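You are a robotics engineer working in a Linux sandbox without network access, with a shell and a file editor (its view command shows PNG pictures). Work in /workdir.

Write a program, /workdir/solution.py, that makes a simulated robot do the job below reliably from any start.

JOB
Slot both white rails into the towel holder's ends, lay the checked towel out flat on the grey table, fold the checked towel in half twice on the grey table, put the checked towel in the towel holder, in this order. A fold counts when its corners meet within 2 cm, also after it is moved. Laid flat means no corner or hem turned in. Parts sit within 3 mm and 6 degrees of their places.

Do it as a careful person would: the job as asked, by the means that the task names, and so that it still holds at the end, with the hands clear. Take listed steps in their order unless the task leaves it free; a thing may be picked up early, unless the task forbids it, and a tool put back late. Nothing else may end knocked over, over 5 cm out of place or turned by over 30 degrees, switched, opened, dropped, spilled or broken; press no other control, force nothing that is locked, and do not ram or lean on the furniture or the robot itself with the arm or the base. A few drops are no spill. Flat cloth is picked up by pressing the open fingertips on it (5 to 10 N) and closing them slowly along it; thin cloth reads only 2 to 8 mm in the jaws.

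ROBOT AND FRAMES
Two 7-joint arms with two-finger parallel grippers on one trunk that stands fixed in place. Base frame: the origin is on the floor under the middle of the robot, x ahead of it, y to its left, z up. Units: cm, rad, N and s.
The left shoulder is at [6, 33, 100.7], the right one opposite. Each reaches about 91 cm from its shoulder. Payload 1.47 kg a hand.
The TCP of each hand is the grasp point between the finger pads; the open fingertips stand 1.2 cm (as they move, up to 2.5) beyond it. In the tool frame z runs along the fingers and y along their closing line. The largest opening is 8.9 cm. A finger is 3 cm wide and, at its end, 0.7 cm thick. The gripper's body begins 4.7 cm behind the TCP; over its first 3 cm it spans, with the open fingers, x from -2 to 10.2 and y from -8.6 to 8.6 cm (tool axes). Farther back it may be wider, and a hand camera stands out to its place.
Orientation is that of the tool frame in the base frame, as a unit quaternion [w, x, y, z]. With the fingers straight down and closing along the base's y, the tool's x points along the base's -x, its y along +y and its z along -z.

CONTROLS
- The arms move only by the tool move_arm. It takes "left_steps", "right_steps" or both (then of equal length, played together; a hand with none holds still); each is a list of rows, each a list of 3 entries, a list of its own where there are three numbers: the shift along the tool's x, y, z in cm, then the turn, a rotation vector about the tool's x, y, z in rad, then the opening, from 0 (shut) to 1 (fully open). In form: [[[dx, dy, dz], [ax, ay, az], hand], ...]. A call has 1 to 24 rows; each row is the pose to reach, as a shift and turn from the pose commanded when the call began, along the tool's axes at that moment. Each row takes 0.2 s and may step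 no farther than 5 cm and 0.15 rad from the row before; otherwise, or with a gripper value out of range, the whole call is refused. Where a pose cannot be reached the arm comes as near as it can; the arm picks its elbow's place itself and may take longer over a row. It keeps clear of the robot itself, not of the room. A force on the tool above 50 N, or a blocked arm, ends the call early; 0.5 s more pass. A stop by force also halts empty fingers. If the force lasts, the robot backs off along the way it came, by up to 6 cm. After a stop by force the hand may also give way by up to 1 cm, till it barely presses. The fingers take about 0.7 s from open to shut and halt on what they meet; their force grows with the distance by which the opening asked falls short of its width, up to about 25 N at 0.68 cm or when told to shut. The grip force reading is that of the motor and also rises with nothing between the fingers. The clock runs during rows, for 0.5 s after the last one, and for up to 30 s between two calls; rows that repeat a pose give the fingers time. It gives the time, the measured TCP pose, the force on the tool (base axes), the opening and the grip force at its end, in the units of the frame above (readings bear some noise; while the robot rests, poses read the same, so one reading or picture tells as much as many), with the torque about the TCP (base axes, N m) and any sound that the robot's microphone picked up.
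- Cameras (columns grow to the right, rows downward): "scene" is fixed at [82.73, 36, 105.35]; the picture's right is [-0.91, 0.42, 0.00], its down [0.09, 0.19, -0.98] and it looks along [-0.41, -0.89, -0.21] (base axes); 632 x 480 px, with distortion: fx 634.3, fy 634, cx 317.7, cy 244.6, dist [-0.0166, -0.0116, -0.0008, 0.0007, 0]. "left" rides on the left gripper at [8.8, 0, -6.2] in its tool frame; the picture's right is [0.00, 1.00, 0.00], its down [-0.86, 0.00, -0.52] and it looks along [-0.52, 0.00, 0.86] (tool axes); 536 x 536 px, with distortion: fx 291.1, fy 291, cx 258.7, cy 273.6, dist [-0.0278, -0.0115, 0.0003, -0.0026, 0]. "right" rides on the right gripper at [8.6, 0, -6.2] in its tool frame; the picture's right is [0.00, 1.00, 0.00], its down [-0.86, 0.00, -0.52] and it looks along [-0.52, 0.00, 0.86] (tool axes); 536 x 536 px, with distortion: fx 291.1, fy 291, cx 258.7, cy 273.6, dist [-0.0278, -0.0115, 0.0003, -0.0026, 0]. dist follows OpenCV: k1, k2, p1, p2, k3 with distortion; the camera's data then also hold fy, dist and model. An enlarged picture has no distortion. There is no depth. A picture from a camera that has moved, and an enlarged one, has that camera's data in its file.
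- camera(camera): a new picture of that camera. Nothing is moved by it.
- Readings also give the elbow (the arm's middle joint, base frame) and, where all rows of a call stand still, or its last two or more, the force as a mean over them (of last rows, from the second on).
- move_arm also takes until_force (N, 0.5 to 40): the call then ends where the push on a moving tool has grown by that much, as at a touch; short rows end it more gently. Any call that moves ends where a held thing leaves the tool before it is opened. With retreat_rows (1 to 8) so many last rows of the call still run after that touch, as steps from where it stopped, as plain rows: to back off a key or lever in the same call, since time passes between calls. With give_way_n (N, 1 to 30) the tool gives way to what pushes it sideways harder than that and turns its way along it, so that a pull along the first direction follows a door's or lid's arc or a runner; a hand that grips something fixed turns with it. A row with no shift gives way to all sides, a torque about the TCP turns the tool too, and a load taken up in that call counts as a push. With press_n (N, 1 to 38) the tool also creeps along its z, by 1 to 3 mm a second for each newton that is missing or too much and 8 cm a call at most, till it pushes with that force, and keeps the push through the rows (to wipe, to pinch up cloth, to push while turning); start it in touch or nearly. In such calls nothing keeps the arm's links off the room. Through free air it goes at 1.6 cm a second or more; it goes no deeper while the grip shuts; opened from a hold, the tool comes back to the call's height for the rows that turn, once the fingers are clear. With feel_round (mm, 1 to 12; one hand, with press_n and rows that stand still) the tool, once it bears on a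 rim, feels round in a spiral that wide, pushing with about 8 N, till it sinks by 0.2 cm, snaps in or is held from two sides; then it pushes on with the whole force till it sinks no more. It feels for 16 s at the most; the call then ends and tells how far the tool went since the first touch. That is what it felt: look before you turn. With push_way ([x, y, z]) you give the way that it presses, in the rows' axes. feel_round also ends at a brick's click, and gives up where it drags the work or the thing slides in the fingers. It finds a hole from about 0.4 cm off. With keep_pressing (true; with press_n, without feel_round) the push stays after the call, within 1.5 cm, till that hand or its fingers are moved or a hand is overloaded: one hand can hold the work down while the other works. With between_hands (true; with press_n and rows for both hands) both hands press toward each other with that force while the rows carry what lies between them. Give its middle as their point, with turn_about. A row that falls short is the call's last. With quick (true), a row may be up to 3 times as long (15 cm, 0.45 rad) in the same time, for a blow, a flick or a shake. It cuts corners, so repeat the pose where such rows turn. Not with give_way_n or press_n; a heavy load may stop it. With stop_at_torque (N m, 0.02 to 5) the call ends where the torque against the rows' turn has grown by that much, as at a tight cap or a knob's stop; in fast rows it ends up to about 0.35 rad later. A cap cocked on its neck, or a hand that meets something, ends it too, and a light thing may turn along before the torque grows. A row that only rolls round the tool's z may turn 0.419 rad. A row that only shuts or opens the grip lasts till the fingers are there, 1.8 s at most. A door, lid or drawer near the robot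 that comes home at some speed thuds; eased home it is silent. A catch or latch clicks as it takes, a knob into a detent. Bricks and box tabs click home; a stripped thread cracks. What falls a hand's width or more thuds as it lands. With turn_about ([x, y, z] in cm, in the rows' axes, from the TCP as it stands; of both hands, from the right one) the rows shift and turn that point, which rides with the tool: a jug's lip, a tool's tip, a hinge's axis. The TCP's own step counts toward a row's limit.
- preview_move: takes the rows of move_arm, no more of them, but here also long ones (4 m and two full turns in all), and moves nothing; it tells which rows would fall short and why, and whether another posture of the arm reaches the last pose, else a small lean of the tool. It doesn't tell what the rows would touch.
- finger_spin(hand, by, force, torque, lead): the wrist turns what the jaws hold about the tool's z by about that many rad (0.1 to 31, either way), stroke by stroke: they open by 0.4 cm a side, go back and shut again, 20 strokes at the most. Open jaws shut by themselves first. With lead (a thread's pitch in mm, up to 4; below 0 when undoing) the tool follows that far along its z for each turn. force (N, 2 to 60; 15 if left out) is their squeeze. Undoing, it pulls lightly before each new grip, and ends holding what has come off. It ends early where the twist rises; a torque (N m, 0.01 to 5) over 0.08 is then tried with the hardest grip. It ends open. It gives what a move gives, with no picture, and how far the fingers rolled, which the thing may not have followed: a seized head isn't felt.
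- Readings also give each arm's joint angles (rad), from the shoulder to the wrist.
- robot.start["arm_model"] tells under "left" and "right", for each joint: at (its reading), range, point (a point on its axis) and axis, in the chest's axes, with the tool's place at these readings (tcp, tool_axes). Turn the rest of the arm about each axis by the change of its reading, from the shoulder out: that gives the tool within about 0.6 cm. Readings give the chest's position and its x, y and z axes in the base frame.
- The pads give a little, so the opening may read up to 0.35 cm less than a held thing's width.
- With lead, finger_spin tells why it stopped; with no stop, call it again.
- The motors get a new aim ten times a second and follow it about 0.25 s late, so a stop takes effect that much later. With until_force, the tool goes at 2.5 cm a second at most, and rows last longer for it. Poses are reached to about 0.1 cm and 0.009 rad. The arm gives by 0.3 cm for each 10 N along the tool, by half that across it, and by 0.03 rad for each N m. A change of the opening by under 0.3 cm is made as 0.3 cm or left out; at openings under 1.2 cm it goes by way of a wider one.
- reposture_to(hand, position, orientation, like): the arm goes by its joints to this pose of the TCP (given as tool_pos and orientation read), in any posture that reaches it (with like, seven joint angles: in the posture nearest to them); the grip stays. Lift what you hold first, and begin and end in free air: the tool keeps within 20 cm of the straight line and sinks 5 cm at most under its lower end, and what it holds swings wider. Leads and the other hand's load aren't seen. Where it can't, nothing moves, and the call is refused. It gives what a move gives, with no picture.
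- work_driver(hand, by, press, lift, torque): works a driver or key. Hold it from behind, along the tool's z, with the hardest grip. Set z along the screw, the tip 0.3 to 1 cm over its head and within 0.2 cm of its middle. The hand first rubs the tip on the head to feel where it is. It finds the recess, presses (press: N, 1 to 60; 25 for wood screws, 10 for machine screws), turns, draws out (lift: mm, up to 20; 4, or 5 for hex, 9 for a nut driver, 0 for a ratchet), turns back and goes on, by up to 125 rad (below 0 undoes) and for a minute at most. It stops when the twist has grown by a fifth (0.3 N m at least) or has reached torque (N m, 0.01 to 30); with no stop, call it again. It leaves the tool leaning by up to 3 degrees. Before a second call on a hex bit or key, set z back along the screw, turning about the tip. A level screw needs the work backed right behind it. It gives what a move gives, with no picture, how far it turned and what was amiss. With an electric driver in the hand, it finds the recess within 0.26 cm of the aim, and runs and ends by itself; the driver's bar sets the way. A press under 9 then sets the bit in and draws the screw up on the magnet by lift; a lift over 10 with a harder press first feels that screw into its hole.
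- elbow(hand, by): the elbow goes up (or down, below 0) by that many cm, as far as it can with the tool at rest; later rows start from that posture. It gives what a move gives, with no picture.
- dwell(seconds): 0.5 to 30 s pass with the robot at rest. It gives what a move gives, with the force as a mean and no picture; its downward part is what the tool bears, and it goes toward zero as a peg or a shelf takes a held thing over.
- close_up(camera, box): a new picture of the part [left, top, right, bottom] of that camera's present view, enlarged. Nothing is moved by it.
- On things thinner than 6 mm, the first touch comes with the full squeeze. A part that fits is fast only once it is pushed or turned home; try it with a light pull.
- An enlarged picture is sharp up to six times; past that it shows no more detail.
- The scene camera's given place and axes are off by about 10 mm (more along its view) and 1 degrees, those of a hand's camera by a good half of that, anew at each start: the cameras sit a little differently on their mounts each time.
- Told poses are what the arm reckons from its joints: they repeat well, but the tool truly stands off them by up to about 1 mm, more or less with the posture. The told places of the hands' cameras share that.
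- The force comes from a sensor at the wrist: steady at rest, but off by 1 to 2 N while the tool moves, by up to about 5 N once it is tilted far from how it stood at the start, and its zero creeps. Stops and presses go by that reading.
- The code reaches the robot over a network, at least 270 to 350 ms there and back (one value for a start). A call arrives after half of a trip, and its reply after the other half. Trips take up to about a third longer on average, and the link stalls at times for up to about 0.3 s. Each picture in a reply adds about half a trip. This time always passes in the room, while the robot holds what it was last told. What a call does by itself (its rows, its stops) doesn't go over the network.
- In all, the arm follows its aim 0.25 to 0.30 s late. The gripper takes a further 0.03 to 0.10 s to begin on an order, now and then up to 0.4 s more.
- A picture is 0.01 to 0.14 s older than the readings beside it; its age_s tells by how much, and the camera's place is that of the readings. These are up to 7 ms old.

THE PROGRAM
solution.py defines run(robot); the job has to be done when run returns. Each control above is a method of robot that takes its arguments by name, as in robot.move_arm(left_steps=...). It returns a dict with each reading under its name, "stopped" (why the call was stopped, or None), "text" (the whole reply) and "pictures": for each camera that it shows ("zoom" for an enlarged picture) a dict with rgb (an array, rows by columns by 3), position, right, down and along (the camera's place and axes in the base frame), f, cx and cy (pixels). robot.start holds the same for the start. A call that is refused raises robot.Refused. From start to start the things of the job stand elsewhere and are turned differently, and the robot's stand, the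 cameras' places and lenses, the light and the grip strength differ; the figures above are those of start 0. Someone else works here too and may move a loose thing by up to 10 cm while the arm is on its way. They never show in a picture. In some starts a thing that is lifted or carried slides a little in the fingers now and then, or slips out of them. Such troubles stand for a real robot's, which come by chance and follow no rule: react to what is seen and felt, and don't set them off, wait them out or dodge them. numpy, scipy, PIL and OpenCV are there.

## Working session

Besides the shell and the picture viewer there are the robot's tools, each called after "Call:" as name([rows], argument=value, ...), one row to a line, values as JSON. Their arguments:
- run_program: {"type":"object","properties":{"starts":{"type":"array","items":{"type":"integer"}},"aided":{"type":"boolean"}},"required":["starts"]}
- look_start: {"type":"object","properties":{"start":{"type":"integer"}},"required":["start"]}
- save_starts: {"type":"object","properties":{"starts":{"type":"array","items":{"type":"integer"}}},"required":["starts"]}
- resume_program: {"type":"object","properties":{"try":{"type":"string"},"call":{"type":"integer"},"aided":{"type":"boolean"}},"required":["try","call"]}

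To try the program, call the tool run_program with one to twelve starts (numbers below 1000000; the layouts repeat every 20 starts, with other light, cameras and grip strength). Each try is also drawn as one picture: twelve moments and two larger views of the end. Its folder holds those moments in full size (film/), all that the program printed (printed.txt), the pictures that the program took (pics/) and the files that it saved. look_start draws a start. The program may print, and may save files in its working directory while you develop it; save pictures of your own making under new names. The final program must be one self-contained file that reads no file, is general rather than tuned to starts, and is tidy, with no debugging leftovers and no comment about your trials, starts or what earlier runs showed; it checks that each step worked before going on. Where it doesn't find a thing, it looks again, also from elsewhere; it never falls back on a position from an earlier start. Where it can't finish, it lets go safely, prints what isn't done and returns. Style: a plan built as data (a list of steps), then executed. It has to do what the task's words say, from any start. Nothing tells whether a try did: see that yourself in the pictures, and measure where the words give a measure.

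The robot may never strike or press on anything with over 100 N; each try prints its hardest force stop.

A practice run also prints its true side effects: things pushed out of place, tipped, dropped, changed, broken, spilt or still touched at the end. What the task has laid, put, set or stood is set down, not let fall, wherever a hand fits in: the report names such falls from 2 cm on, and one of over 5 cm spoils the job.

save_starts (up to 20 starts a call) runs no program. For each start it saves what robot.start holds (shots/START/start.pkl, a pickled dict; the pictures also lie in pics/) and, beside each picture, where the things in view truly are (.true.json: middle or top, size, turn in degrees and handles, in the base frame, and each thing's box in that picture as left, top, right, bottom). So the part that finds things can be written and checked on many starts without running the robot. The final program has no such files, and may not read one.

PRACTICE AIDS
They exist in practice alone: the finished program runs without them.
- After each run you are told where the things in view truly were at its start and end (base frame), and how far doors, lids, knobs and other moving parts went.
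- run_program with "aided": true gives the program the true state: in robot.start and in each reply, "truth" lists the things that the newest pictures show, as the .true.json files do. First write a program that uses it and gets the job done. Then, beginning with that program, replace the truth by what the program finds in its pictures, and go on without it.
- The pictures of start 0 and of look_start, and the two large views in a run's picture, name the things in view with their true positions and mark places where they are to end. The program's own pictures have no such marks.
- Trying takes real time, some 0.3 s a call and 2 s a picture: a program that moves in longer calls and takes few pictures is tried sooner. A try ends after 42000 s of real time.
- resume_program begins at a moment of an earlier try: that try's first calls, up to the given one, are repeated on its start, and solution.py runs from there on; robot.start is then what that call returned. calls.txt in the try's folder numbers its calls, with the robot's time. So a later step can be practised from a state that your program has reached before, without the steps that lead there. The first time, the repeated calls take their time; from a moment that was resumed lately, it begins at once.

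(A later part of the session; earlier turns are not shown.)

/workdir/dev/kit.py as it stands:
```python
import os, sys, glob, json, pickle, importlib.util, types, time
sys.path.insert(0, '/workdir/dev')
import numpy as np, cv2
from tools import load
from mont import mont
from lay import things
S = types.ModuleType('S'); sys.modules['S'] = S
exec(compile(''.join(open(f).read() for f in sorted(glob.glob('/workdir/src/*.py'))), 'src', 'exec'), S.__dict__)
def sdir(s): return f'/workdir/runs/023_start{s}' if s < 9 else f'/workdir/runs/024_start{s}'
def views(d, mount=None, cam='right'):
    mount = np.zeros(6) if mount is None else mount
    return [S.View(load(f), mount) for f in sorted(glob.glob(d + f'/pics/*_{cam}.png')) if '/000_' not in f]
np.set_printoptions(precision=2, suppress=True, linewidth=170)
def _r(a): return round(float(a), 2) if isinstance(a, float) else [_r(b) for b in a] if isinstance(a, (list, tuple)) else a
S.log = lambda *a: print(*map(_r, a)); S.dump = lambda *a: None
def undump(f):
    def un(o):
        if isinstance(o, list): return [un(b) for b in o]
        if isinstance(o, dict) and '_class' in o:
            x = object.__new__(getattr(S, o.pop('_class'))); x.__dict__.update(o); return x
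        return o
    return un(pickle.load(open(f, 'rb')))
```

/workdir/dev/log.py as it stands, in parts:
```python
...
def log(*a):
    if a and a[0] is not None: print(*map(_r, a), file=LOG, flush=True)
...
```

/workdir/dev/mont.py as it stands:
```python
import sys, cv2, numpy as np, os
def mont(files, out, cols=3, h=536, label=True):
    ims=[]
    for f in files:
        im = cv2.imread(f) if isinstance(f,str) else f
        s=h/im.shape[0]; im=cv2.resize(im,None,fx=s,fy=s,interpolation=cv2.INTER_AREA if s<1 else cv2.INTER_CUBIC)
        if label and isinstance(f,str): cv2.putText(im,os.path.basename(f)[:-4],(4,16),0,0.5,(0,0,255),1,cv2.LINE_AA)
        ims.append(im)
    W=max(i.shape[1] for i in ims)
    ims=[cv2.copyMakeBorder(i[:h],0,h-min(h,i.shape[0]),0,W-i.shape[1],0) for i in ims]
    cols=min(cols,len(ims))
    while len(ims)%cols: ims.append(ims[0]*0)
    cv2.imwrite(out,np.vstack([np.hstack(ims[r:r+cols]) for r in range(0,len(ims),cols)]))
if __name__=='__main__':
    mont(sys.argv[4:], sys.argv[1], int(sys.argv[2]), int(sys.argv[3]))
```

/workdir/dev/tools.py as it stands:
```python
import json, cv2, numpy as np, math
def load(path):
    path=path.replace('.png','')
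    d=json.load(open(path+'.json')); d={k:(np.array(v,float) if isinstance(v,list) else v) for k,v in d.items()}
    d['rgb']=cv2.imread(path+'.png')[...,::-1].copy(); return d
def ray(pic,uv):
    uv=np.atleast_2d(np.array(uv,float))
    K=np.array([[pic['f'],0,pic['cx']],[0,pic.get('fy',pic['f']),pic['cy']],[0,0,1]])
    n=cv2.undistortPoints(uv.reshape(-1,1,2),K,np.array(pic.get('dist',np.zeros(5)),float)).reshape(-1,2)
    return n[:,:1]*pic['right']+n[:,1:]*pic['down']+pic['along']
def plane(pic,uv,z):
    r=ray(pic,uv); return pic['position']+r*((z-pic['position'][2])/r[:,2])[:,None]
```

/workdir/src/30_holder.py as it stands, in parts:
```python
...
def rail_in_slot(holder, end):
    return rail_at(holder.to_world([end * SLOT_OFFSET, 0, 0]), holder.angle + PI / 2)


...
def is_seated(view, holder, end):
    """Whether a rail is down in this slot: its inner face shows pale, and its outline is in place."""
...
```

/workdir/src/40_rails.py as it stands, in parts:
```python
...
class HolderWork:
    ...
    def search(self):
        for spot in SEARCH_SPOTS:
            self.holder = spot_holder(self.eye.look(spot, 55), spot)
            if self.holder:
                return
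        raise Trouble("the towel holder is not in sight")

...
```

View /workdir/tmp/m.png

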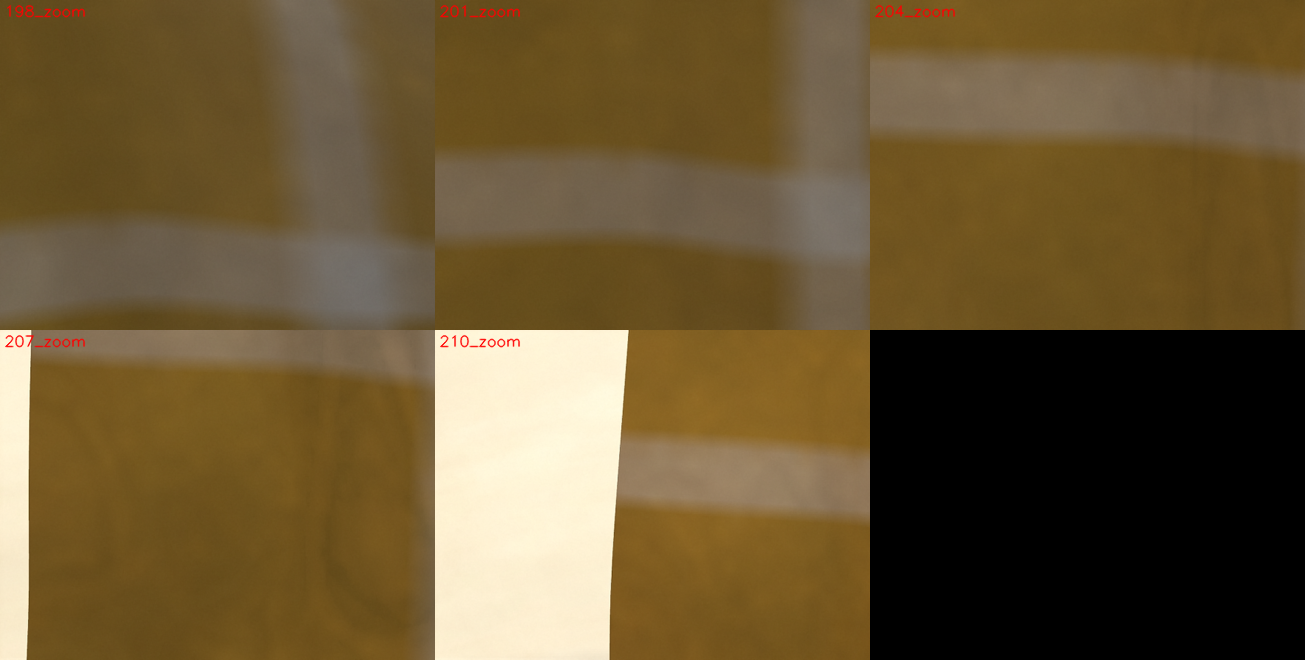

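```bash
cd /workdir; sed -n 12,46p src/40_rails.py; awk '/STEP find room/{exit} {print}' runs/091_start309/log.txt | cut -c1-190; echo ...; awk '/STEP look at the holder again/{f=1} f{print}' runs/091_start309/log.txt | cut -c1-190
```

```text
def rail_held(point, turn=(0, 0, 0)):
    """A rail in the axes of a hand that grips this point of it, turned so from straight onto its top edge."""
    tool = Rotation.from_euler("zyx", turn).as_matrix() @ np.diag([1.0, -1.0, -1.0])
    return replace(rail_at((0, 0), 0), centre=-np.asarray(point, float) @ tool, axes=tool.T, play=IN_JAWS)


BY_FACES = rail_held([3, 0, 1.1])
BY_EDGES = rail_held([3, -1.65, 0], (0, 0, PI / 2))
BY_FAR_END = rail_held([-8, 0, 1.3], (PI, -0.5, 0))


def hand_for(held, rail, back=0.0, gap=None):
    """The hand's pose that has the rail as held, or so far back from that."""
    axes = rail.axes @ held.axes.T
    return replace(Aim.of(rail.centre - axes @ (held.centre + [0, 0, back]), axes), gap=gap)


class HolderWork:
    """Keeps track of the holder and slots its rails, with the right hand."""

    def __init__(self, arms, eye):
        self.arms, self.eye = arms, eye
        self.holder = self.overview = self.held = None
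        self.loose, self.filled = [], []

    def search(self):
        for spot in SEARCH_SPOTS:
            self.holder = spot_holder(self.eye.look(spot, 55), spot)
            if self.holder:
                return
        raise Trouble("the towel holder is not in sight")

    def view_from_above(self):
        """A picture with the holder in its middle; the holder's rough pose is taken from it."""
        for _ in range(4):
STEP take the hands aside 0.0
STEP calibrate the camera 6.7
  spotted 0.78 1.4
  spotted 0.73 1.4
calibrated [ 0.01  0.   -0.01  0.16  0.05 -1.36] [0.97, 1.0, 0.97] [ 41.61 -48.93  74.  ] 66.13
STEP find the rails 30.3
  spotted 0.86 1.4
  spotted 0.78 1.4
inspect 0.94 [ 41.62 -48.94  74.  ] [] [array([0.06, 3.58, 2.9 ]), array([-0.06, -3.58,  2.9 ])]
STEP slot the first rail 36.1
  guess 0.98 [0.08 3.61 3.01] [ 0. -0.  1.]
near [0.99, 0.95, 0.93] [-0.01 -0.01  0.  ] [0.12 0.03 0.  ]
held [0.85, 0.93] [-0.02  0.15 -0.12] [-0.   -0.28  0.  ] [0.07 0.09 0.05]
in 0.0 [0.03 0.03 0.03] [-0.2  0.3 -0.7] [-0.05, -0.06, 0.0]
home [-0.01  0.   -0.04] [0.3 0.  0.1]
  end -1 1.0 0.5279181 0.33259574 0.88 [0.01 0.06 0.  ] -0.13
  spotted 0.83 1.4
inspect 0.78 [ 41.67 -48.93  74.  ] [-1] [array([-0.06, -3.58,  2.9 ])]
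STEP slot the second rail 79.8
  guess 0.94 [ 0.01 -3.58  3.02] [ 0. -0.  1.]
near [0.99, 0.66] [-0.01 -0.02 -0.  ] [0.01 0.08 0.  ]
held [0.89, 0.92] [ 0.08  0.13 -0.09] [ 0.   -0.23  0.  ] [-0.03  0.07  0.05]
in 0.0 [-0.01  0.01 -0.03] [-0.2 -0.1 -0.4] [0.02, -0.06, 0.01]
home [0.03 0.02 0.03] [0.  0.  0.2]
  end -1 1.0 0.5406683 0.34870613 0.86 [0. 0. 0.] -0.11
  end 1 0.4 0.4117009 0.34870613 0.86 [-0.01 -0.09  0.  ] -0.04
inspect 0.62 [ 41.65 -48.93  74.  ] [-1, 1] []
...
STEP look at the holder again 545.8
  end -1 1.0 0.5477694 0.3578192 0.86 [ 0.01 -0.02  0.  ] -0.11
  end 1 0.19 0.41598225 0.3578192 0.83 [-0.02 -0.13  0.  ] -0.09
  spotted 0.31 1.4
inspect 0.74 [ 41.66 -48.99  74.  ] [-1] [array([15.89, -0.1 ,  2.9 ])]
TROUBLE Trouble('a rail is not seen in its slot')
STEP find the rails 554.8
  end -1 1.0 0.55811864 0.3700775 0.86 [-0.   -0.02  0.  ] -0.08
  spotted 0.33 1.4
inspect 0.69 [ 41.65 -48.95  74.  ] [-1] [array([15.89, -0.1 ,  2.9 ])]
STEP slot the first rail 557.9
STEP slot the second rail 557.9
  guess 0.89 [15.63 -0.01  3.02] [ 0. -0.  1.]
near [0.95, 0.95] [ 0.06  0.01 -0.  ] [0.05 0.05 0.  ]
held [0.92, 0.68] [-0.03  0.17 -0.03] [-0.   -0.38  0.  ] [ 0.37  0.95 -0.47]
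in 0.0 [ 0.05 -0.06  0.5 ] [ 0.1 -0.1 -0.1] [0.0, -0.03, 0.0]
home [ 0.11 -0.01  2.94] [-0.4 -0.3  0.2]
held [0.88, 0.64] [0.15 0.03 0.43] [ 0.    7.39 -0.  ] [ 0.05  0.1  -0.07]
held [0.94, 0.52] [ 0.03 -0.05  0.  ] [-0.  -0.1  0. ] [-0.21  0.33  0.5 ]
in 0.01 [-0.05  0.07  0.07] [ 0.4 -0.7  1.9] [0.11, 0.24, 0.04]
home [ 0.09 -0.04  1.49] [-0.8 -0.1  0.9]
held [0.79, 0.57] [ 0.48  0.01 -0.44] [-0.   -0.42 -0.  ] [-0.01  0.07  0.  ]
held [0.77, 0.56] [-0.01 -0.   -0.09] [ 0.   0.1 -0. ] [-0.    0.16  0.03]
in -0.01 [ 0.04 -0.03  0.  ] [-0.3 -0.3 -0.4] [0.04, -0.06, 0.0]
home [0.02 0.04 1.06] [-0.4 -0.5  0.2]
TROUBLE Trouble('the rail does not go into its slot')
```

```bash
cd /workdir && cut -c1-170 runs/091_start310/log.txt | head -70
```

```text
STEP take the hands aside 0.0
STEP calibrate the camera 6.8
  spotted 0.83 1.4
  spotted 0.79 1.4
calibrated [-0.   -0.    0.01 -0.34 -0.27  0.67] [0.98, 0.9, 0.93] [ 56.62 -55.23  74.  ] -11.89
STEP find the rails 26.6
  spotted 0.82 1.4
  spotted 0.76 1.4
inspect 0.98 [ 56.63 -55.22  74.  ] [] [array([-0.01, -3.58,  2.9 ]), array([0.01, 3.58, 2.9 ])]
STEP slot the first rail 34.5
  guess 0.95 [ 0.02 -3.64  2.98] [-0.  0.  1.]
near [1.0, 0.91, 0.94] [ 0.03  0.03 -0.  ] [ 0.02 -0.03  0.  ]
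TROUBLE Slipped('stopped in row 18 (right hand): the held thing left the tool; the commanded pose is now the measured one')
STEP find the rails 66.6
  spotted 0.79 1.4
  spotted 0.44 1.4
inspect 0.92 [ 56.63 -55.21  74.  ] [] [array([0.01, 3.58, 2.9 ]), array([-12.95,   0.85,   2.9 ])]
STEP slot the first rail 70.7
  guess 0.88 [0.02 3.55 2.97] [-0. -0.  1.]
near [1.0, 0.21, 0.78] [-0.   -0.02 -0.  ] [ 0.01 -0.06  0.  ]
held [0.91, 0.91] [ 0.17 -0.1   0.06] [-0.    0.45  0.  ] [ 0.12 -0.13 -0.25]
in 0.0 [0.12 0.2  1.47] [-0.2  0.   0.3] [0.03, -0.03, 0.01]
home [0.13 0.16 4.57] [-0.2  0.   0.3]
held [0.93, 0.95] [-0.01 -0.03 -0.06] [ 0.   -1.25 -0.  ] [ 0.01 -0.04 -0.11]
in 0.01 [0.15 0.18 1.57] [-0.1  0.1  0.7] [0.02, -0.02, 0.02]
home [0.16 0.16 4.67] [-0.1  0.1  0.7]
held [0.91, 1.0] [-0.02  0.03 -0.04] [-0.   -0.98 -0.  ] [-0.06  0.02  0.13]
in -0.01 [0.1  0.16 1.4 ] [0.  0.2 0.5] [-0.04, 0.0, -0.01]
home [0.11 0.14 4.5 ] [0.  0.2 0.5]
TROUBLE Trouble('the rail does not go into its slot')
STEP find the rails 141.6
  spotted 0.82 1.4
  spotted 0.42 1.4
inspect 0.92 [ 56.63 -55.22  74.  ] [] [array([ 0.09, -4.07,  2.9 ]), array([-13.06,   1.34,   2.9 ])]
STEP slot the first rail 146.3
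  guess 0.96 [-0.15 -4.09  3.  ] [-0.  0.  1.]
near [1.0, 0.61, 0.98] [ 0.01 -0.01  0.  ] [ 0.22 -0.04  0.  ]
held [0.91, 0.98] [ 0.15 -0.08 -0.01] [-0.  -0.2 -0. ] [ 0.11 -0.13 -0.24]
in 0.0 [-0.06  0.25  1.79] [-0.5  0.2 -0.2] [0.05, 0.03, -0.07]
home [-0.06  0.21  4.89] [-0.5  0.2 -0.2]
held [0.82, 0.97] [ 0.04 -0.09 -0.52] [ 0.   -0.37  0.  ] [-0.06 -0.03  0.02]
in 0.01 [0.09 0.17 1.39] [ 0.4 -0.3  0.8] [0.08, -0.03, -0.02]
home [0.09 0.13 4.49] [ 0.4 -0.3  0.8]
held [0.82, 1.0] [ 0.01  0.06 -0.04] [-0.   -1.29  0.  ] [ 0.04  0.02 -0.02]
in -0.01 [0.05 0.16 1.87] [0.  0.  0.5] [0.01, 0.0, 0.0]
home [0.05 0.12 4.97] [0.  0.  0.5]
TROUBLE Trouble('the rail does not go into its slot')
STEP find the rails 216.5
  spotted 0.86 1.4
  spotted 0.41 1.4
inspect 0.89 [ 56.64 -55.24  74.  ] [] [array([ 0.09, -4.07,  2.9 ]), array([-13.3 ,   1.29,   2.9 ])]
STEP slot the first rail 221.2
  guess 0.96 [-0.18 -4.04  2.99] [-0.  0.  1.]
near [1.0, 0.54, 0.96] [0.02 0.01 0.  ] [ 0.36 -0.01  0.  ]
held [0.91, 0.95] [ 0.13 -0.12 -0.03] [ 0.   -0.03  0.  ] [ 0.11 -0.14 -0.26]
in 0.0 [0.11 0.23 1.45] [0.4 0.2 0.2] [0.03, -0.01, 0.0]
home [0.12 0.18 4.55] [0.4 0.2 0.2]
held [0.91, 0.97] [-0.05  0.02 -0.04] [ 0.   -1.58 -0.  ] [-0.01  0.01 -0.04]
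in 0.01 [0.17 0.17 1.5 ] [0.3 0.  0.2] [0.01, 0.01, 0.01]
home [0.17 0.13 4.6 ] [0.3 0.  0.2]
held [0.9, 1.0] [-0.02 -0.02 -0.03] [ 0.   -1.19  0.  ] [-0.08  0.05  0.17]
in -0.01 [0.09 0.14 1.29] [0.2 0.2 0.5] [0.02, -0.05, 0.02]
home [0.09 0.09 4.39] [0.2 0.2 0.5]
TROUBLE Trouble('the rail does not go into its slot')
STEP find the rails 293.2
  spotted 0.82 1.4
  spotted 0.51 1.4
inspect 0.9 [ 56.65 -55.2   74.  ] [] [array([-0.16, -4.12,  2.9 ]), array([-13.3 ,   1.29,   2.9 ])]
STEP slot the first rail 297.9
  guess 0.93 [-0.08 -4.11  2.99] [-0.  0.  1.]
```

```bash
cd /workdir && cut -c1-250 runs/091_start310/log.txt | sed -n 70,200p | grep -v -E "^(held|in |home|  spotted)"; grep -n " 6[0-9]\.[0-9] s" runs/091_start310/calls.txt; ls runs/091_start310/pics | head -30 | tr '\n' ' '; grep -h "^  end" runs/0[5-9]*/log.txt | awk '{print $3, $4-$5, $6}' | sort -n | head -12
```

```text
  guess 0.93 [-0.08 -4.11  2.99] [-0.  0.  1.]
near [1.0, 0.5, 0.98] [ 0.02 -0.03 -0.  ] [ 0.11 -0.11  0.  ]
SHORT 320.7 4 18 0.39 ['right hand out of reach, approached as far as the arm can: row 6 (row 6: joint 1 at its end (1 is at the shoulder); short by 1.6 cm and 0.0 rad)'] [[-3.06, -1.41, 1.61, 0.92, 1.41, 1.64, -0.64]]
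SHORT 321.8 0 13 1.64 ['right hand out of reach, approached as far as the arm can: row 1 (row 1: joint 1 at its end (1 is at the shoulder); short by 1.6 cm and 0.0 rad)'] [[-3.06, -1.4, 1.61, 0.92, 1.41, 1.64, -0.63]]
SHORT 322.9 0 12 1.86 ['right hand out of reach, approached as far as the arm can: row 1 (row 1: joint 1 at its end (1 is at the shoulder); short by 1.3 cm and 0.105 rad)'] [[-3.06, -1.4, 1.61, 0.92, 1.41, 1.64, -0.62]]
TROUBLE OutOfReach('right hand out of reach, approached as far as the arm can: row 1 (row 1: joint 1 at its end (1 is at the shoulder); short by 1.3 cm and 0.105 rad)')
REPOSTURE right 337.5 [ 20.86 -65.95 107.8 ] [-2.66, -0.98, 0.89, 2.05, 0.73, 1.77, -1.87]
   -> 341.2 [ 21.03 -65.98 107.94] [-0.27, -0.53, -0.66, 2.09, -0.32, 1.49, -0.83]
STEP find the rails 341.2
inspect 0.92 [ 56.64 -55.23  74.  ] [] [array([ 0.33, -4.02,  2.9 ]), array([-13.3 ,   1.29,   2.9 ])]
STEP slot the first rail 345.2
  guess 0.96 [-0.   -3.98  2.99] [-0.  0.  1.]
near [1.0, 0.59, 1.0] [ 0.02 -0.   -0.  ] [ 0.04 -0.05  0.  ]
TROUBLE Slipped('stopped in row 8 (right hand): the held thing left the tool; the commanded pose is now the measured one')
STEP find the rails 376.4
inspect 0.92 [ 56.62 -55.22  74.  ] [] [array([10.88, -4.35,  2.9 ]), array([-13.3 ,   1.29,   2.9 ])]
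STEP slot the first rail 381.1
  guess 0.96 [10.66 -4.33  2.96] [-0.  0.  1.]
near [1.0, 0.54, 0.67] [ 0.   -0.03 -0.  ] [ 0.03 -0.05  0.  ]
TROUBLE Trouble('the rail does not go into its slot')
STEP find the rails 453.7
inspect 0.93 [ 56.64 -55.22  74.  ] [] [array([ 0.09, -4.07,  2.9 ]), array([-13.3,   1.3,   2.9])]
STEP slot the first rail 458.4
  guess 0.95 [-0.15 -4.06  3.02] [-0.  0.  1.]
near [1.0, 0.48, 0.96] [ 0.04 -0.01 -0.  ] [ 0.27 -0.08  0.  ]
SHORT 480.7 4 18 0.34 ['right hand out of reach, approached as far as the arm can: row 6 (row 6: joint 1 at its end (1 is at the shoulder); short by 1.7 cm and 0.0 rad)'] [[-3.06, -1.42, 1.58, 0.92, 1.44, 1.66, -0.63]]
SHORT 481.8 0 13 1.65 ['right hand out of reach, approached as far as the arm can: row 1 (row 1: joint 1 at its end (1 is at the shoulder); short by 1.7 cm and 0.0 rad)'] [[-3.06, -1.42, 1.59, 0.91, 1.44, 1.66, -0.64]]
SHORT 482.9 0 12 1.88 ['right hand out of reach, approached as far as the arm can: row 1 (row 1: joint 1 at its end (1 is at the shoulder); short by 1.3 cm and 0.122 rad)'] [[-3.07, -1.42, 1.59, 0.91, 1.44, 1.66, -0.62]]
TROUBLE OutOfReach('right hand out of reach, approached as far as the arm can: row 1 (row 1: joint 1 at its end (1 is at the shoulder); short by 1.3 cm and 0.122 rad)')
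REPOSTURE right 499.0 [ 21.1  -66.09 108.08] [-2.67, -0.97, 0.9, 2.03, 0.72, 1.78, -1.87]
   -> 503.6 [ 21.   -66.01 107.95] [-0.27, -0.54, -0.66, 2.09, -0.32, 1.49, -0.83]
28:28 61.1 s move_arm
29:29 62.6 s move_arm
30:30 66.6 s move_arm
000_left.json 000_left.png 000_right.json 000_right.png 000_scene.json 000_scene.png 005_right.json 005_right.png 008_right.json 008_right.png 011_right.json 011_right.png 013_right.json 013_right.png 016_right.json 016_right.png 018_right.json 018_right.png 021_right.json 021_right.png 024_right.json 024_right.png 026_right.json 026_right.png 029_right.json 029_right.png 042_right.json 042_right.png 045_right.json 045_right.png 0.19 0.058163 0.83
0.4 0.0629948 0.86
0.7 0.0824473 0.81
0.74 0.0836554 0.95
0.74 0.0844708 0.9
0.74 0.0857561 0.91
0.77 0.202979 0.86
0.79 0.0895646 0.91
0.79 0.0903932 0.91
0.79 0.0921277 0.88
0.79 0.0952079 0.97
0.82 0.0946606 0.86
```

```bash
cd /workdir && python3 dev/mont.py tmp/m.png 2 500 runs/091_start310/pics/042_right.png $(ls runs/091_start309/pics/*_right.png | tail -11 | head -1); ls runs/091_start309/pics/*_right.png | tail -12 | tr '\n' ' '; grep -h "^  end" runs/0[5-9]*/log.txt | awk '{print $6, $3}' | sort -n | head -12;  grep -c "^  end" runs/0[5-9]*/log.txt | awk -F: '{s+=$2} END{print s}'
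```

```text
runs/091_start309/pics/179_right.png runs/091_start309/pics/199_right.png runs/091_start309/pics/234_right.png runs/091_start309/pics/238_right.png runs/091_start309/pics/241_right.png runs/091_start309/pics/243_right.png runs/091_start309/pics/245_right.png runs/091_start309/pics/252_right.png runs/091_start309/pics/260_right.png runs/091_start309/pics/263_right.png runs/091_start309/pics/270_right.png runs/091_start309/pics/273_right.png 0.29 1.0
0.74 1.0
0.74 1.0
0.78 1.0
0.79 1.0
0.79 1.0
0.79 1.0
0.79 1.0
0.79 1.0
0.81 0.7
0.81 1.0
0.81 1.0
421
```

View /workdir/tmp/m.png

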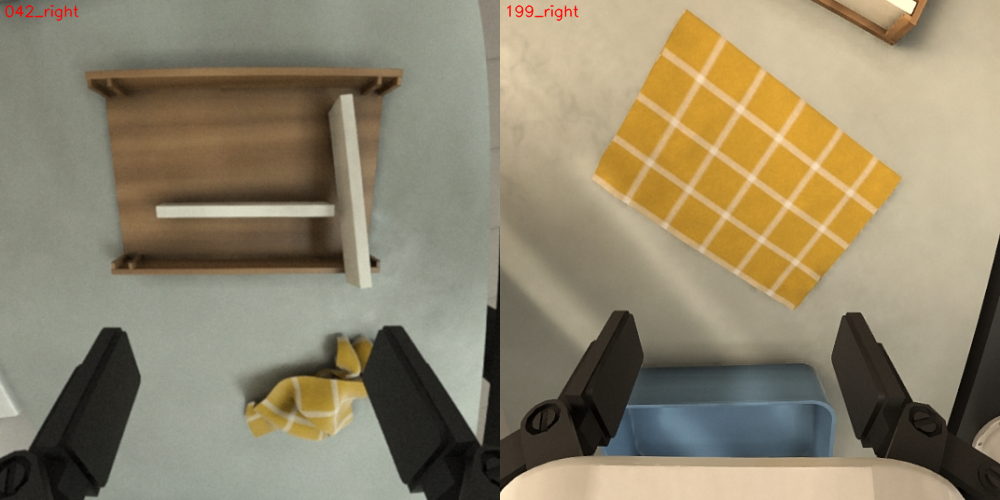

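```bash
cd /workdir/dev && cat > u13.py <<'E'
from kit import *
rows=[]
for f in sorted(glob.glob('/workdir/runs/0[7-9]*/dump_0[12]_examine.pkl')):
    views, rough, others = undump(f)
    holder = others[-1]
    for b in [holder]: b.boxes=[np.asarray(x) for x in b.boxes]; b.play=tuple(b.play)
    out=[]
    S.log=lambda *a: out.append(a)
    for end in (1,-1):
        ok=S.is_seated(views[0],holder,end); a=out[-1]
        full=any(np.linalg.norm(o.centre-S.rail_in_slot(holder,end).centre)<.3 for o in others[:-1])
        rows.append((full,a[2],a[3]-a[4],a[5],np.linalg.norm(a[6]),ok))
R=np.array(rows,float)
for full in (0,1):
    r=R[R[:,0]==full]; print(full,len(r)); print(np.percentile(r[:,1:],[0,5,25,50,75,95,100],axis=0).round(2))
r=R[R[:,0]==0]; print(r[np.argsort(-r[:,3])][:8])
E
python3 u13.py
```

```text
0 189
[[ 0.   -0.04  0.    0.01  0.  ]
 [ 0.   -0.02  0.02  0.02  0.  ]
 [ 0.   -0.    0.07  0.06  0.  ]
 [ 0.    0.02  0.11  0.11  0.  ]
 [ 0.16  0.05  0.14  0.23  0.  ]
 [ 0.74  0.09  0.16  0.45  0.  ]
 [ 0.96  0.38  0.24  1.55  0.  ]]
1 51
[[0.89 0.1  0.81 0.01 1.  ]
 [0.91 0.1  0.83 0.03 1.  ]
 [1.   0.16 0.86 0.05 1.  ]
 [1.   0.22 0.9  0.07 1.  ]
 [1.   0.25 0.91 0.09 1.  ]
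 [1.   0.33 0.95 0.12 1.  ]
 [1.   0.38 0.97 0.14 1.  ]]
[[0.   0.67 0.38 0.24 0.27 0.  ]
 [0.   0.74 0.12 0.23 1.55 0.  ]
 [0.   0.95 0.11 0.16 0.09 0.  ]
 [0.   0.79 0.09 0.16 0.16 0.  ]
 [0.   0.68 0.08 0.16 0.04 0.  ]
 [0.   0.67 0.08 0.16 0.07 0.  ]
 [0.   0.4  0.06 0.16 0.08 0.  ]
 [0.   0.04 0.03 0.16 0.12 0.  ]]
```

```bash
cd /workdir && cat > dev/u14.py <<'E'
"""outline measures against the true corner spread"""
import glob,re,sys,numpy as np
R={'first':[],'second':[],'holder':[]}
for d in sorted(sum([glob.glob(f'/workdir/runs/{a}*') for a in sys.argv[1:]],[])):
    try: L=open(d+'/log.txt').read().splitlines()
    except: continue
    step=''
    for i,l in enumerate(L):
        if l.startswith('STEP'): step=l
        if l.startswith('folded') and i+1<len(L) and 'pairs' in L[i+1]:
            v=[float(x) for x in re.findall(r'-?\d+\.\d*|inf',l)][:7]
            p=[float(x) for x in re.search(r'pairs \[([^\]]*)\]',L[i+1]).group(1).split()]
            k=next((k for k in R if k in step),None)
            n=[float(x.split()[1]) for x in L[i+1:i+4] if x.startswith('notch')]
            if k: R[k].append((max(p[:2]) if k=='first' else max(p),d[14:],'stray %.2f len %.2f wid %.2f taper %.2f ltaper %.2f'%(v[4],v[5],v[6],abs(v[1]-v[3]),abs(v[0]-v[2])),n))
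for k in R:
    print(k)
    for r in sorted(R[k])[-(14 if k=='first' else 99):]: print(' ',*r)
E
python3 dev/u14.py 08[124] 091; grep -l "^  end.* 0.29 " runs/0[5-9]*/log.txt
```

```text
first
  1.0 082_start265 stray 1.26 len 33.49 wid 24.65 taper 0.08 ltaper 4.81 []
  1.0 082_start267 stray 0.84 len 34.29 wid 23.94 taper 0.13 ltaper 0.70 []
  1.0 084_start285 stray 1.12 len 34.12 wid 23.92 taper 0.33 ltaper 0.66 []
  1.1 084_start288 stray 1.43 len 34.39 wid 23.91 taper 0.54 ltaper 0.82 []
  1.2 084_start280 stray 0.49 len 34.58 wid 23.77 taper 0.09 ltaper 1.00 []
  2.2 084_start282 stray 0.53 len 33.95 wid 23.71 taper 0.10 ltaper 0.44 []
  2.2 091_start302 stray 0.74 len 32.73 wid 24.35 taper 0.09 ltaper 2.39 []
  2.3 084_start282 stray 0.83 len 33.43 wid 23.82 taper 0.33 ltaper 0.81 []
  2.4 091_start302 stray 0.66 len 34.00 wid 23.79 taper 0.25 ltaper 0.02 []
  2.6 091_start304 stray 0.57 len 34.18 wid 23.88 taper 0.27 ltaper 0.62 []
  2.7 084_start286 stray 0.81 len 34.20 wid 23.96 taper 0.04 ltaper 3.82 []
  2.7 084_start286 stray 0.82 len 34.34 wid 23.97 taper 1.43 ltaper 0.99 []
  2.7 084_start294 stray 0.50 len 34.26 wid 23.91 taper 0.20 ltaper 0.74 []
  2.8 091_start308 stray 0.62 len 33.90 wid 23.78 taper 0.06 ltaper 0.29 []
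second
  0.9 091_start306 stray 0.60 len 23.82 wid 17.26 taper 0.61 ltaper 0.25 [0.9]
  1.1 091_start301 stray 0.64 len 24.08 wid 17.22 taper 0.71 ltaper 0.37 [2.37]
  1.1 091_start307 stray 0.44 len 23.81 wid 17.44 taper 0.59 ltaper 0.04 [1.9]
  1.4 081_start243 stray 0.77 len 23.94 wid 17.36 taper 0.79 ltaper 0.23 []
  1.4 081_start247 stray 0.63 len 24.01 wid 17.58 taper 0.69 ltaper 0.20 []
  1.4 081_start247 stray 0.96 len 24.11 wid 18.62 taper 1.36 ltaper 0.23 []
  1.4 084_start283 stray 0.80 len 24.11 wid 17.65 taper 1.58 ltaper 0.22 []
  1.4 091_start303 stray 0.55 len 23.85 wid 17.25 taper 0.71 ltaper 0.11 [0.15]
  1.5 084_start283 stray 0.82 len 23.91 wid 17.66 taper 0.84 ltaper 0.09 [0.6]
  1.5 091_start300 stray 0.56 len 23.94 wid 17.39 taper 0.73 ltaper 0.16 [0.89]
  1.5 091_start311 stray 0.73 len 23.80 wid 17.50 taper 0.74 ltaper 0.44 [0.89]
  1.6 082_start273 stray 0.73 len 23.83 wid 17.74 taper 1.06 ltaper 0.63 []
  1.7 081_start250 stray 0.33 len 23.81 wid 17.14 taper 0.36 ltaper 0.08 []
  2.1 091_start308 stray 0.63 len 23.96 wid 17.63 taper 0.96 ltaper 0.09 [2.16]
  2.7 082_start266 stray 1.21 len 23.98 wid 18.42 taper 1.77 ltaper 0.01 []
  2.8 082_start260 stray 1.11 len 23.82 wid 17.62 taper 0.65 ltaper 0.23 []
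  2.8 082_start267 stray 0.71 len 24.25 wid 17.24 taper 0.23 ltaper 0.81 []
  2.8 082_start272 stray 0.94 len 23.18 wid 17.36 taper 0.12 ltaper 0.03 []
  2.9 082_start272 stray 0.82 len 23.37 wid 17.44 taper 0.02 ltaper 0.10 []
  3.0 082_start272 stray 0.65 len 23.79 wid 17.45 taper 0.19 ltaper 0.14 []
  4.5 091_start302 stray 1.39 len 23.74 wid 19.63 taper 3.46 ltaper 0.50 []
  22.1 081_start244 stray 3.30 len 26.60 wid 23.55 taper 6.13 ltaper 0.25 []
holder
  1.0 091_start306 stray 0.64 len 24.00 wid 17.22 taper 0.62 ltaper 0.52 [0.6]
  1.3 081_start243 stray 0.80 len 24.00 wid 17.43 taper 0.77 ltaper 0.23 []
  1.4 081_start247 stray 0.96 len 24.06 wid 18.63 taper 1.42 ltaper 0.26 []
  1.4 084_start283 stray 0.86 len 23.92 wid 17.62 taper 0.80 ltaper 0.15 [0.3]
  1.4 091_start300 stray 0.45 len 24.16 wid 17.34 taper 0.52 ltaper 0.11 [0.75]
  1.4 091_start303 stray 0.59 len 23.89 wid 17.38 taper 0.66 ltaper 0.03 [0.15]
  1.4 091_start303 stray 0.74 len 23.88 wid 17.67 taper 1.23 ltaper 0.53 [0.6]
  1.4 091_start306 stray 0.65 len 23.74 wid 17.60 taper 1.52 ltaper 0.16 []
  1.5 091_start311 stray 0.67 len 24.07 wid 17.42 taper 0.77 ltaper 0.54 [0.88]
  1.6 091_start300 stray 0.89 len 23.91 wid 18.05 taper 1.00 ltaper 2.95 [1.14]
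  1.7 091_start311 stray 1.16 len 25.34 wid 17.78 taper 0.86 ltaper 0.04 []
  1.8 081_start250 stray 0.35 len 23.91 wid 17.25 taper 0.50 ltaper 0.25 []
  2.3 081_start250 stray 0.85 len 24.29 wid 18.24 taper 0.47 ltaper 0.09 []
  2.8 082_start267 stray 0.78 len 24.20 wid 17.35 taper 0.46 ltaper 0.68 []
  2.9 082_start272 stray 0.58 len 23.72 wid 17.46 taper 0.12 ltaper 0.15 []
  2.9 082_start272 stray 0.80 len 25.01 wid 17.98 taper 0.59 ltaper 1.21 []
  3.0 082_start267 stray 0.87 len 25.17 wid 18.26 taper 1.63 ltaper 0.16 []
  13.7 081_start243 stray 4.84 len 32.52 wid 19.74 taper 0.23 ltaper 3.61 []
runs/078_start220/log.txt
```

```bash
cd /workdir && cat src/80_stow.py
```

```text
# ---------------------------------------------------------------- putting the folded towel in the holder

PACKET_LENGTH, PACKET_WIDTH, PACKET_THICKNESS = TOWEL_LENGTH / 2, TOWEL_WIDTH / 2, 0.3
SLIDE_PRESS, SLIDE_LEAD, GATE_GAP = 4.0, 3.5, 4.2
SCOOP_DEPTH, SCOOP_OUTSIDE, FOUR_LAYERS = 4.4, 1.5, (0.36, 1.05)
TOW_HEIGHT, TOW_LEAN, TOW_LENGTH = 9.0, -0.15, 12.0
TAIL_HOME, TAIL_RADIUS = 7.6, 8.0


def packet_border(spot):
    return spot.border(PACKET_LENGTH / 2, PACKET_LENGTH / 2, PACKET_WIDTH / 2, PACKET_WIDTH / 2)


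def handier_turn(spots):
    """How far the right wrist must twist to close the jaws along each of these spots, and its yaw against them."""
    return min((max(abs(nearest_turn(spot.angle + turn - easy_yaw("right", spot.centre), 0, 2 * PI)) for spot in spots), turn)
               for turn in (PI / 2, -PI / 2))


@dataclass
class Route:
    """How the folded towel is towed to its home: it comes in askew by bend, and its tail follows an arc."""
    home: Spot
    bend: float

    def tail(self, share):
        """Where the part that trails on the ground is, with this share of the bend still to go."""
        bend = share * self.bend
        return Spot(self.home.at(TAIL_HOME + TAIL_RADIUS * abs(math.sin(bend)), math.copysign(TAIL_RADIUS * (1 - math.cos(bend)), bend)),
                    self.home.angle + bend)

    def gate(self):
        """Where the towel lies before the holder when the tow begins."""
        entry = self.tail(1)
        rim = max(entry.locate(corner)[0] for corner in rectangle(self.home.centre, self.home.angle, *HOLDER_SIZE[:2]))
        return entry.moved(rim + GATE_GAP + PACKET_LENGTH / 2)

    def tow(self):
        """The hand's places on the way, each with a height and a lean."""
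        end = self.home.moved(SCOOP_DEPTH - PACKET_LENGTH / 2)
        return ([(self.tail(1).moved(-3), TOW_HEIGHT, TOW_LEAN)] +
                [(self.tail(share).moved(share - 1 - TOW_LENGTH), TOW_HEIGHT - 2 + 2 * share, TOW_LEAN) for share in np.linspace(1, 0, 6)] +
                [(end.moved(0.3), 3.0, 0.0), (end.moved(-0.2), 1.5, 0.0)])


class Stower(TowelHands):
    """Tows the folded towel into the holder. Its loose end never hangs, so that its layers stay as they are.

    Its spots face from the towel's closed edge, where all layers are joined, to that loose end.
    """

    def __init__(self, arms, folder, work):
        super().__init__(arms)
        self.folder, self.spreader, self.work = folder, folder.spreader, work
        self.route = None

    def confirm_holder(self):
        self.work.confirm()
        self.spreader.follow(self.work.holder)

    def slide_path(self, gate):
        start = self.folder.packet
        swing = nearest_turn(gate.angle - start.angle, 0, 2 * PI)
        return [Spot(start.centre + share * (gate.centre - start.centre), start.angle + share * swing) for share in np.linspace(0, 1, 7)]

    def route_cost(self, route):
        table, gate = self.spreader.table, route.gate()
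        path, edge = self.slide_path(gate), gate.moved(SCOOP_DEPTH / 2 - PACKET_LENGTH / 2)
        spans = [math.dist(point, SHOULDER["right"][:2]) for point in (gate.at(-SLIDE_LEAD), edge.centre)]
        twist = max(handier_turn(path)[0], handier_turn([edge] + [spot for spot, _, _ in route.tow()])[0])
        crowded = max(max(1 - table.room(packet_border(spot), "low things").min(),
                          -table.room(spot.moved(-SLIDE_LEAD).border(9, 9, 11, 11), "tall things").min(), 0) for spot in path[1:])
        return (3 * route.bend**2 + excess(np.array(spans), 25, UPRIGHT_REACH - 1).max()**2 / 2 + 20 * max(twist - 2.2, 0) + 5 * crowded +
                max(1 - table.room(packet_border(gate)).min(), 0)**2 / 4)

    def slide(self, gate):
        """Presses the open fingertips on the towel, and slides it over the table to the gate."""
        arms, path = self.arms, self.slide_path(gate)
        turn = handier_turn(path)[1]

        def over(spot, z):
            return {"right": fingertips_at("right", at_height(spot.at(-SLIDE_LEAD), z), spot.angle + turn, FULL_GAP)}

        arms.go(over(path[0], HOVER_Z), rest=1)
        self.descend(over(path[0], TABLE_Z + 1.0))
        arms.go(over(path[0], TABLE_Z + 0.6), rest=3, press_n=SLIDE_PRESS)
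        arms.go(*[over(spot, arms.fingertips("right")[2]) for spot in path[1:]], step=1.5, press_n=SLIDE_PRESS)
        log("slid", arms.fingertips("right"), arms.force("right"), arms.here("right").lean)
        self.raise_hands(["right"])
        self.spreader.where, self.folder.packet = gate.centre, gate

    def line_up(self):
        """Chooses the route into the holder, and slides the towel till it is seen to lie at its gate."""
        holder = self.work.holder
        self.route = min((Route(Spot(holder.centre[:2], holder.angle + half_turns * PI), bend)
                          for half_turns in (0, 1) for bend in np.linspace(-1.5, 1.5, 61)), key=self.route_cost)
        gate = self.route.gate()
        log("route", self.route.home.centre, math.degrees(self.route.home.angle), self.route.bend, gate.centre, self.route_cost(self.route))
        for _ in range(4):
            packet = self.folder.packet
            log("at gate?", gate.locate(packet.centre), nearest_turn(packet.angle - gate.angle, 0, 2 * PI))
            if math.dist(packet.centre, gate.centre) < 1.2 and math.cos(packet.angle - gate.angle) > 0.995:
                return
            self.slide(gate)
            self.folder.check(QUARTER)
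        raise Trouble("the folded towel does not follow the hand")

    def scoop(self):
        """Takes the closed edge. After a miss it looks again and takes more of the towel, or less."""
        for deeper in (0.0, 0.5, -0.5):
            length = side_lengths(self.spreader.cloth.quadrangle()[0])[::2].mean()
            if self.gather(self.folder.packet.moved(deeper - length / 2)):
                self.arms.holding.add("right")
                return
            self.folder.locate(QUARTER)
            truth()
        raise Missed("the jaws do not catch the layers of the folded towel neatly")

    def gather(self, edge):
        """Gathers all layers at an edge into the right hand, or lets them go. One finger pins them, the other comes from outside."""
        arms, wide = self.arms, SCOOP_DEPTH + SCOOP_OUTSIDE
        self.turns["right"] = turn = handier_turn([edge] + [spot for spot, _, _ in self.route.tow()])[1]

        def pose(gap, z):
            """The hand tilts so that the outer finger is on the table while the inner one is on the cloth."""
            thickness = np.interp(gap, [2, wide - 1.5], [PACKET_THICKNESS + 0.15, PACKET_THICKNESS])
            return {"right": fingertips_at("right", at_height(edge.at(SCOOP_DEPTH - gap / 2), z), edge.angle + turn, gap,
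                                           math.asin(thickness / (gap + FINGER_THICKNESS)) * heading(edge.angle))}

        arms.go(pose(wide, HOVER_Z), rest=1)
        self.descend(pose(wide, TABLE_Z + 0.4))
        arms.go(*[pose(gap, TABLE_Z) for gap in [wide] * 4 + [*np.linspace(wide, 1.3, 13)[1:]]], press_n=PRESS)
        log("scooping", arms.fingertips("right"), arms.width("right"), arms.force("right"), arms.here("right").lean)
        log(shot("right", "scooping"))
        self.work_jaws(["right"], [0.0], press_n=PRESS)
        log("scoop", arms.fingertips("right"), arms.width("right"))
        log(shot("right", "scoop"))
        caught = not excess(arms.width("right"), *FOUR_LAYERS)
        if not caught:
            self.let_go(edge.moved(SCOOP_DEPTH), 0.5)
        return caught

    def towing(self, spot, height, lean=0.0, gap=0.0):
        return {"right": fingertips_at("right", at_height(spot.centre, TABLE_Z + height), spot.angle + self.turns["right"], gap,
                                       lean * heading(spot.angle))}

    def let_go(self, spot, height):
        """Opens the jaws with the inner finger standing still, so that the gathered edge unrolls."""
        self.arms.holding.clear()
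        self.arms.go(self.towing(spot, height), *[self.towing(spot.moved(-gap / 2), height, gap=gap) for gap in np.linspace(1.3, 4.8, 6)], rest=2)
        self.raise_hands(["right"])

    def tow(self):
        grip, path = self.folder.packet.moved(SCOOP_DEPTH - PACKET_LENGTH / 2), self.route.tow()
        self.move(self.towing(grip.moved(-0.3), 3), self.towing(grip.moved(-3), TOW_HEIGHT, TOW_LEAN), step=1.5, rest=1)
        truth('scene')
        self.move(*[self.towing(*place) for place in path[:2]], step=1.5)
        truth('scene')
        self.move(*[self.towing(*place) for place in path[2:]], step=1.4, rest=1)
        log("stow force", self.arms.force("right"))
        truth('scene')
        self.let_go(*path[-1][:2])
        self.spreader.where, self.folder.packet = self.route.home.centre, self.route.home

    def check(self):
        """Sees that the towel lies inside the holder, still folded."""
        self.folder.check(STOWED)
        log("in holder", self.route.home.locate(self.folder.packet.centre), self.folder.packet.angle - self.route.home.angle)
        corners = at_height(self.spreader.cloth.quadrangle()[0], FLOOR_Z)
        if (abs(self.work.holder.to_local(corners)[:, :2]) > [SLOT_OFFSET, HOLDER_SIZE[1] / 2]).any():
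            raise Trouble("the towel is not wholly inside the holder")
```

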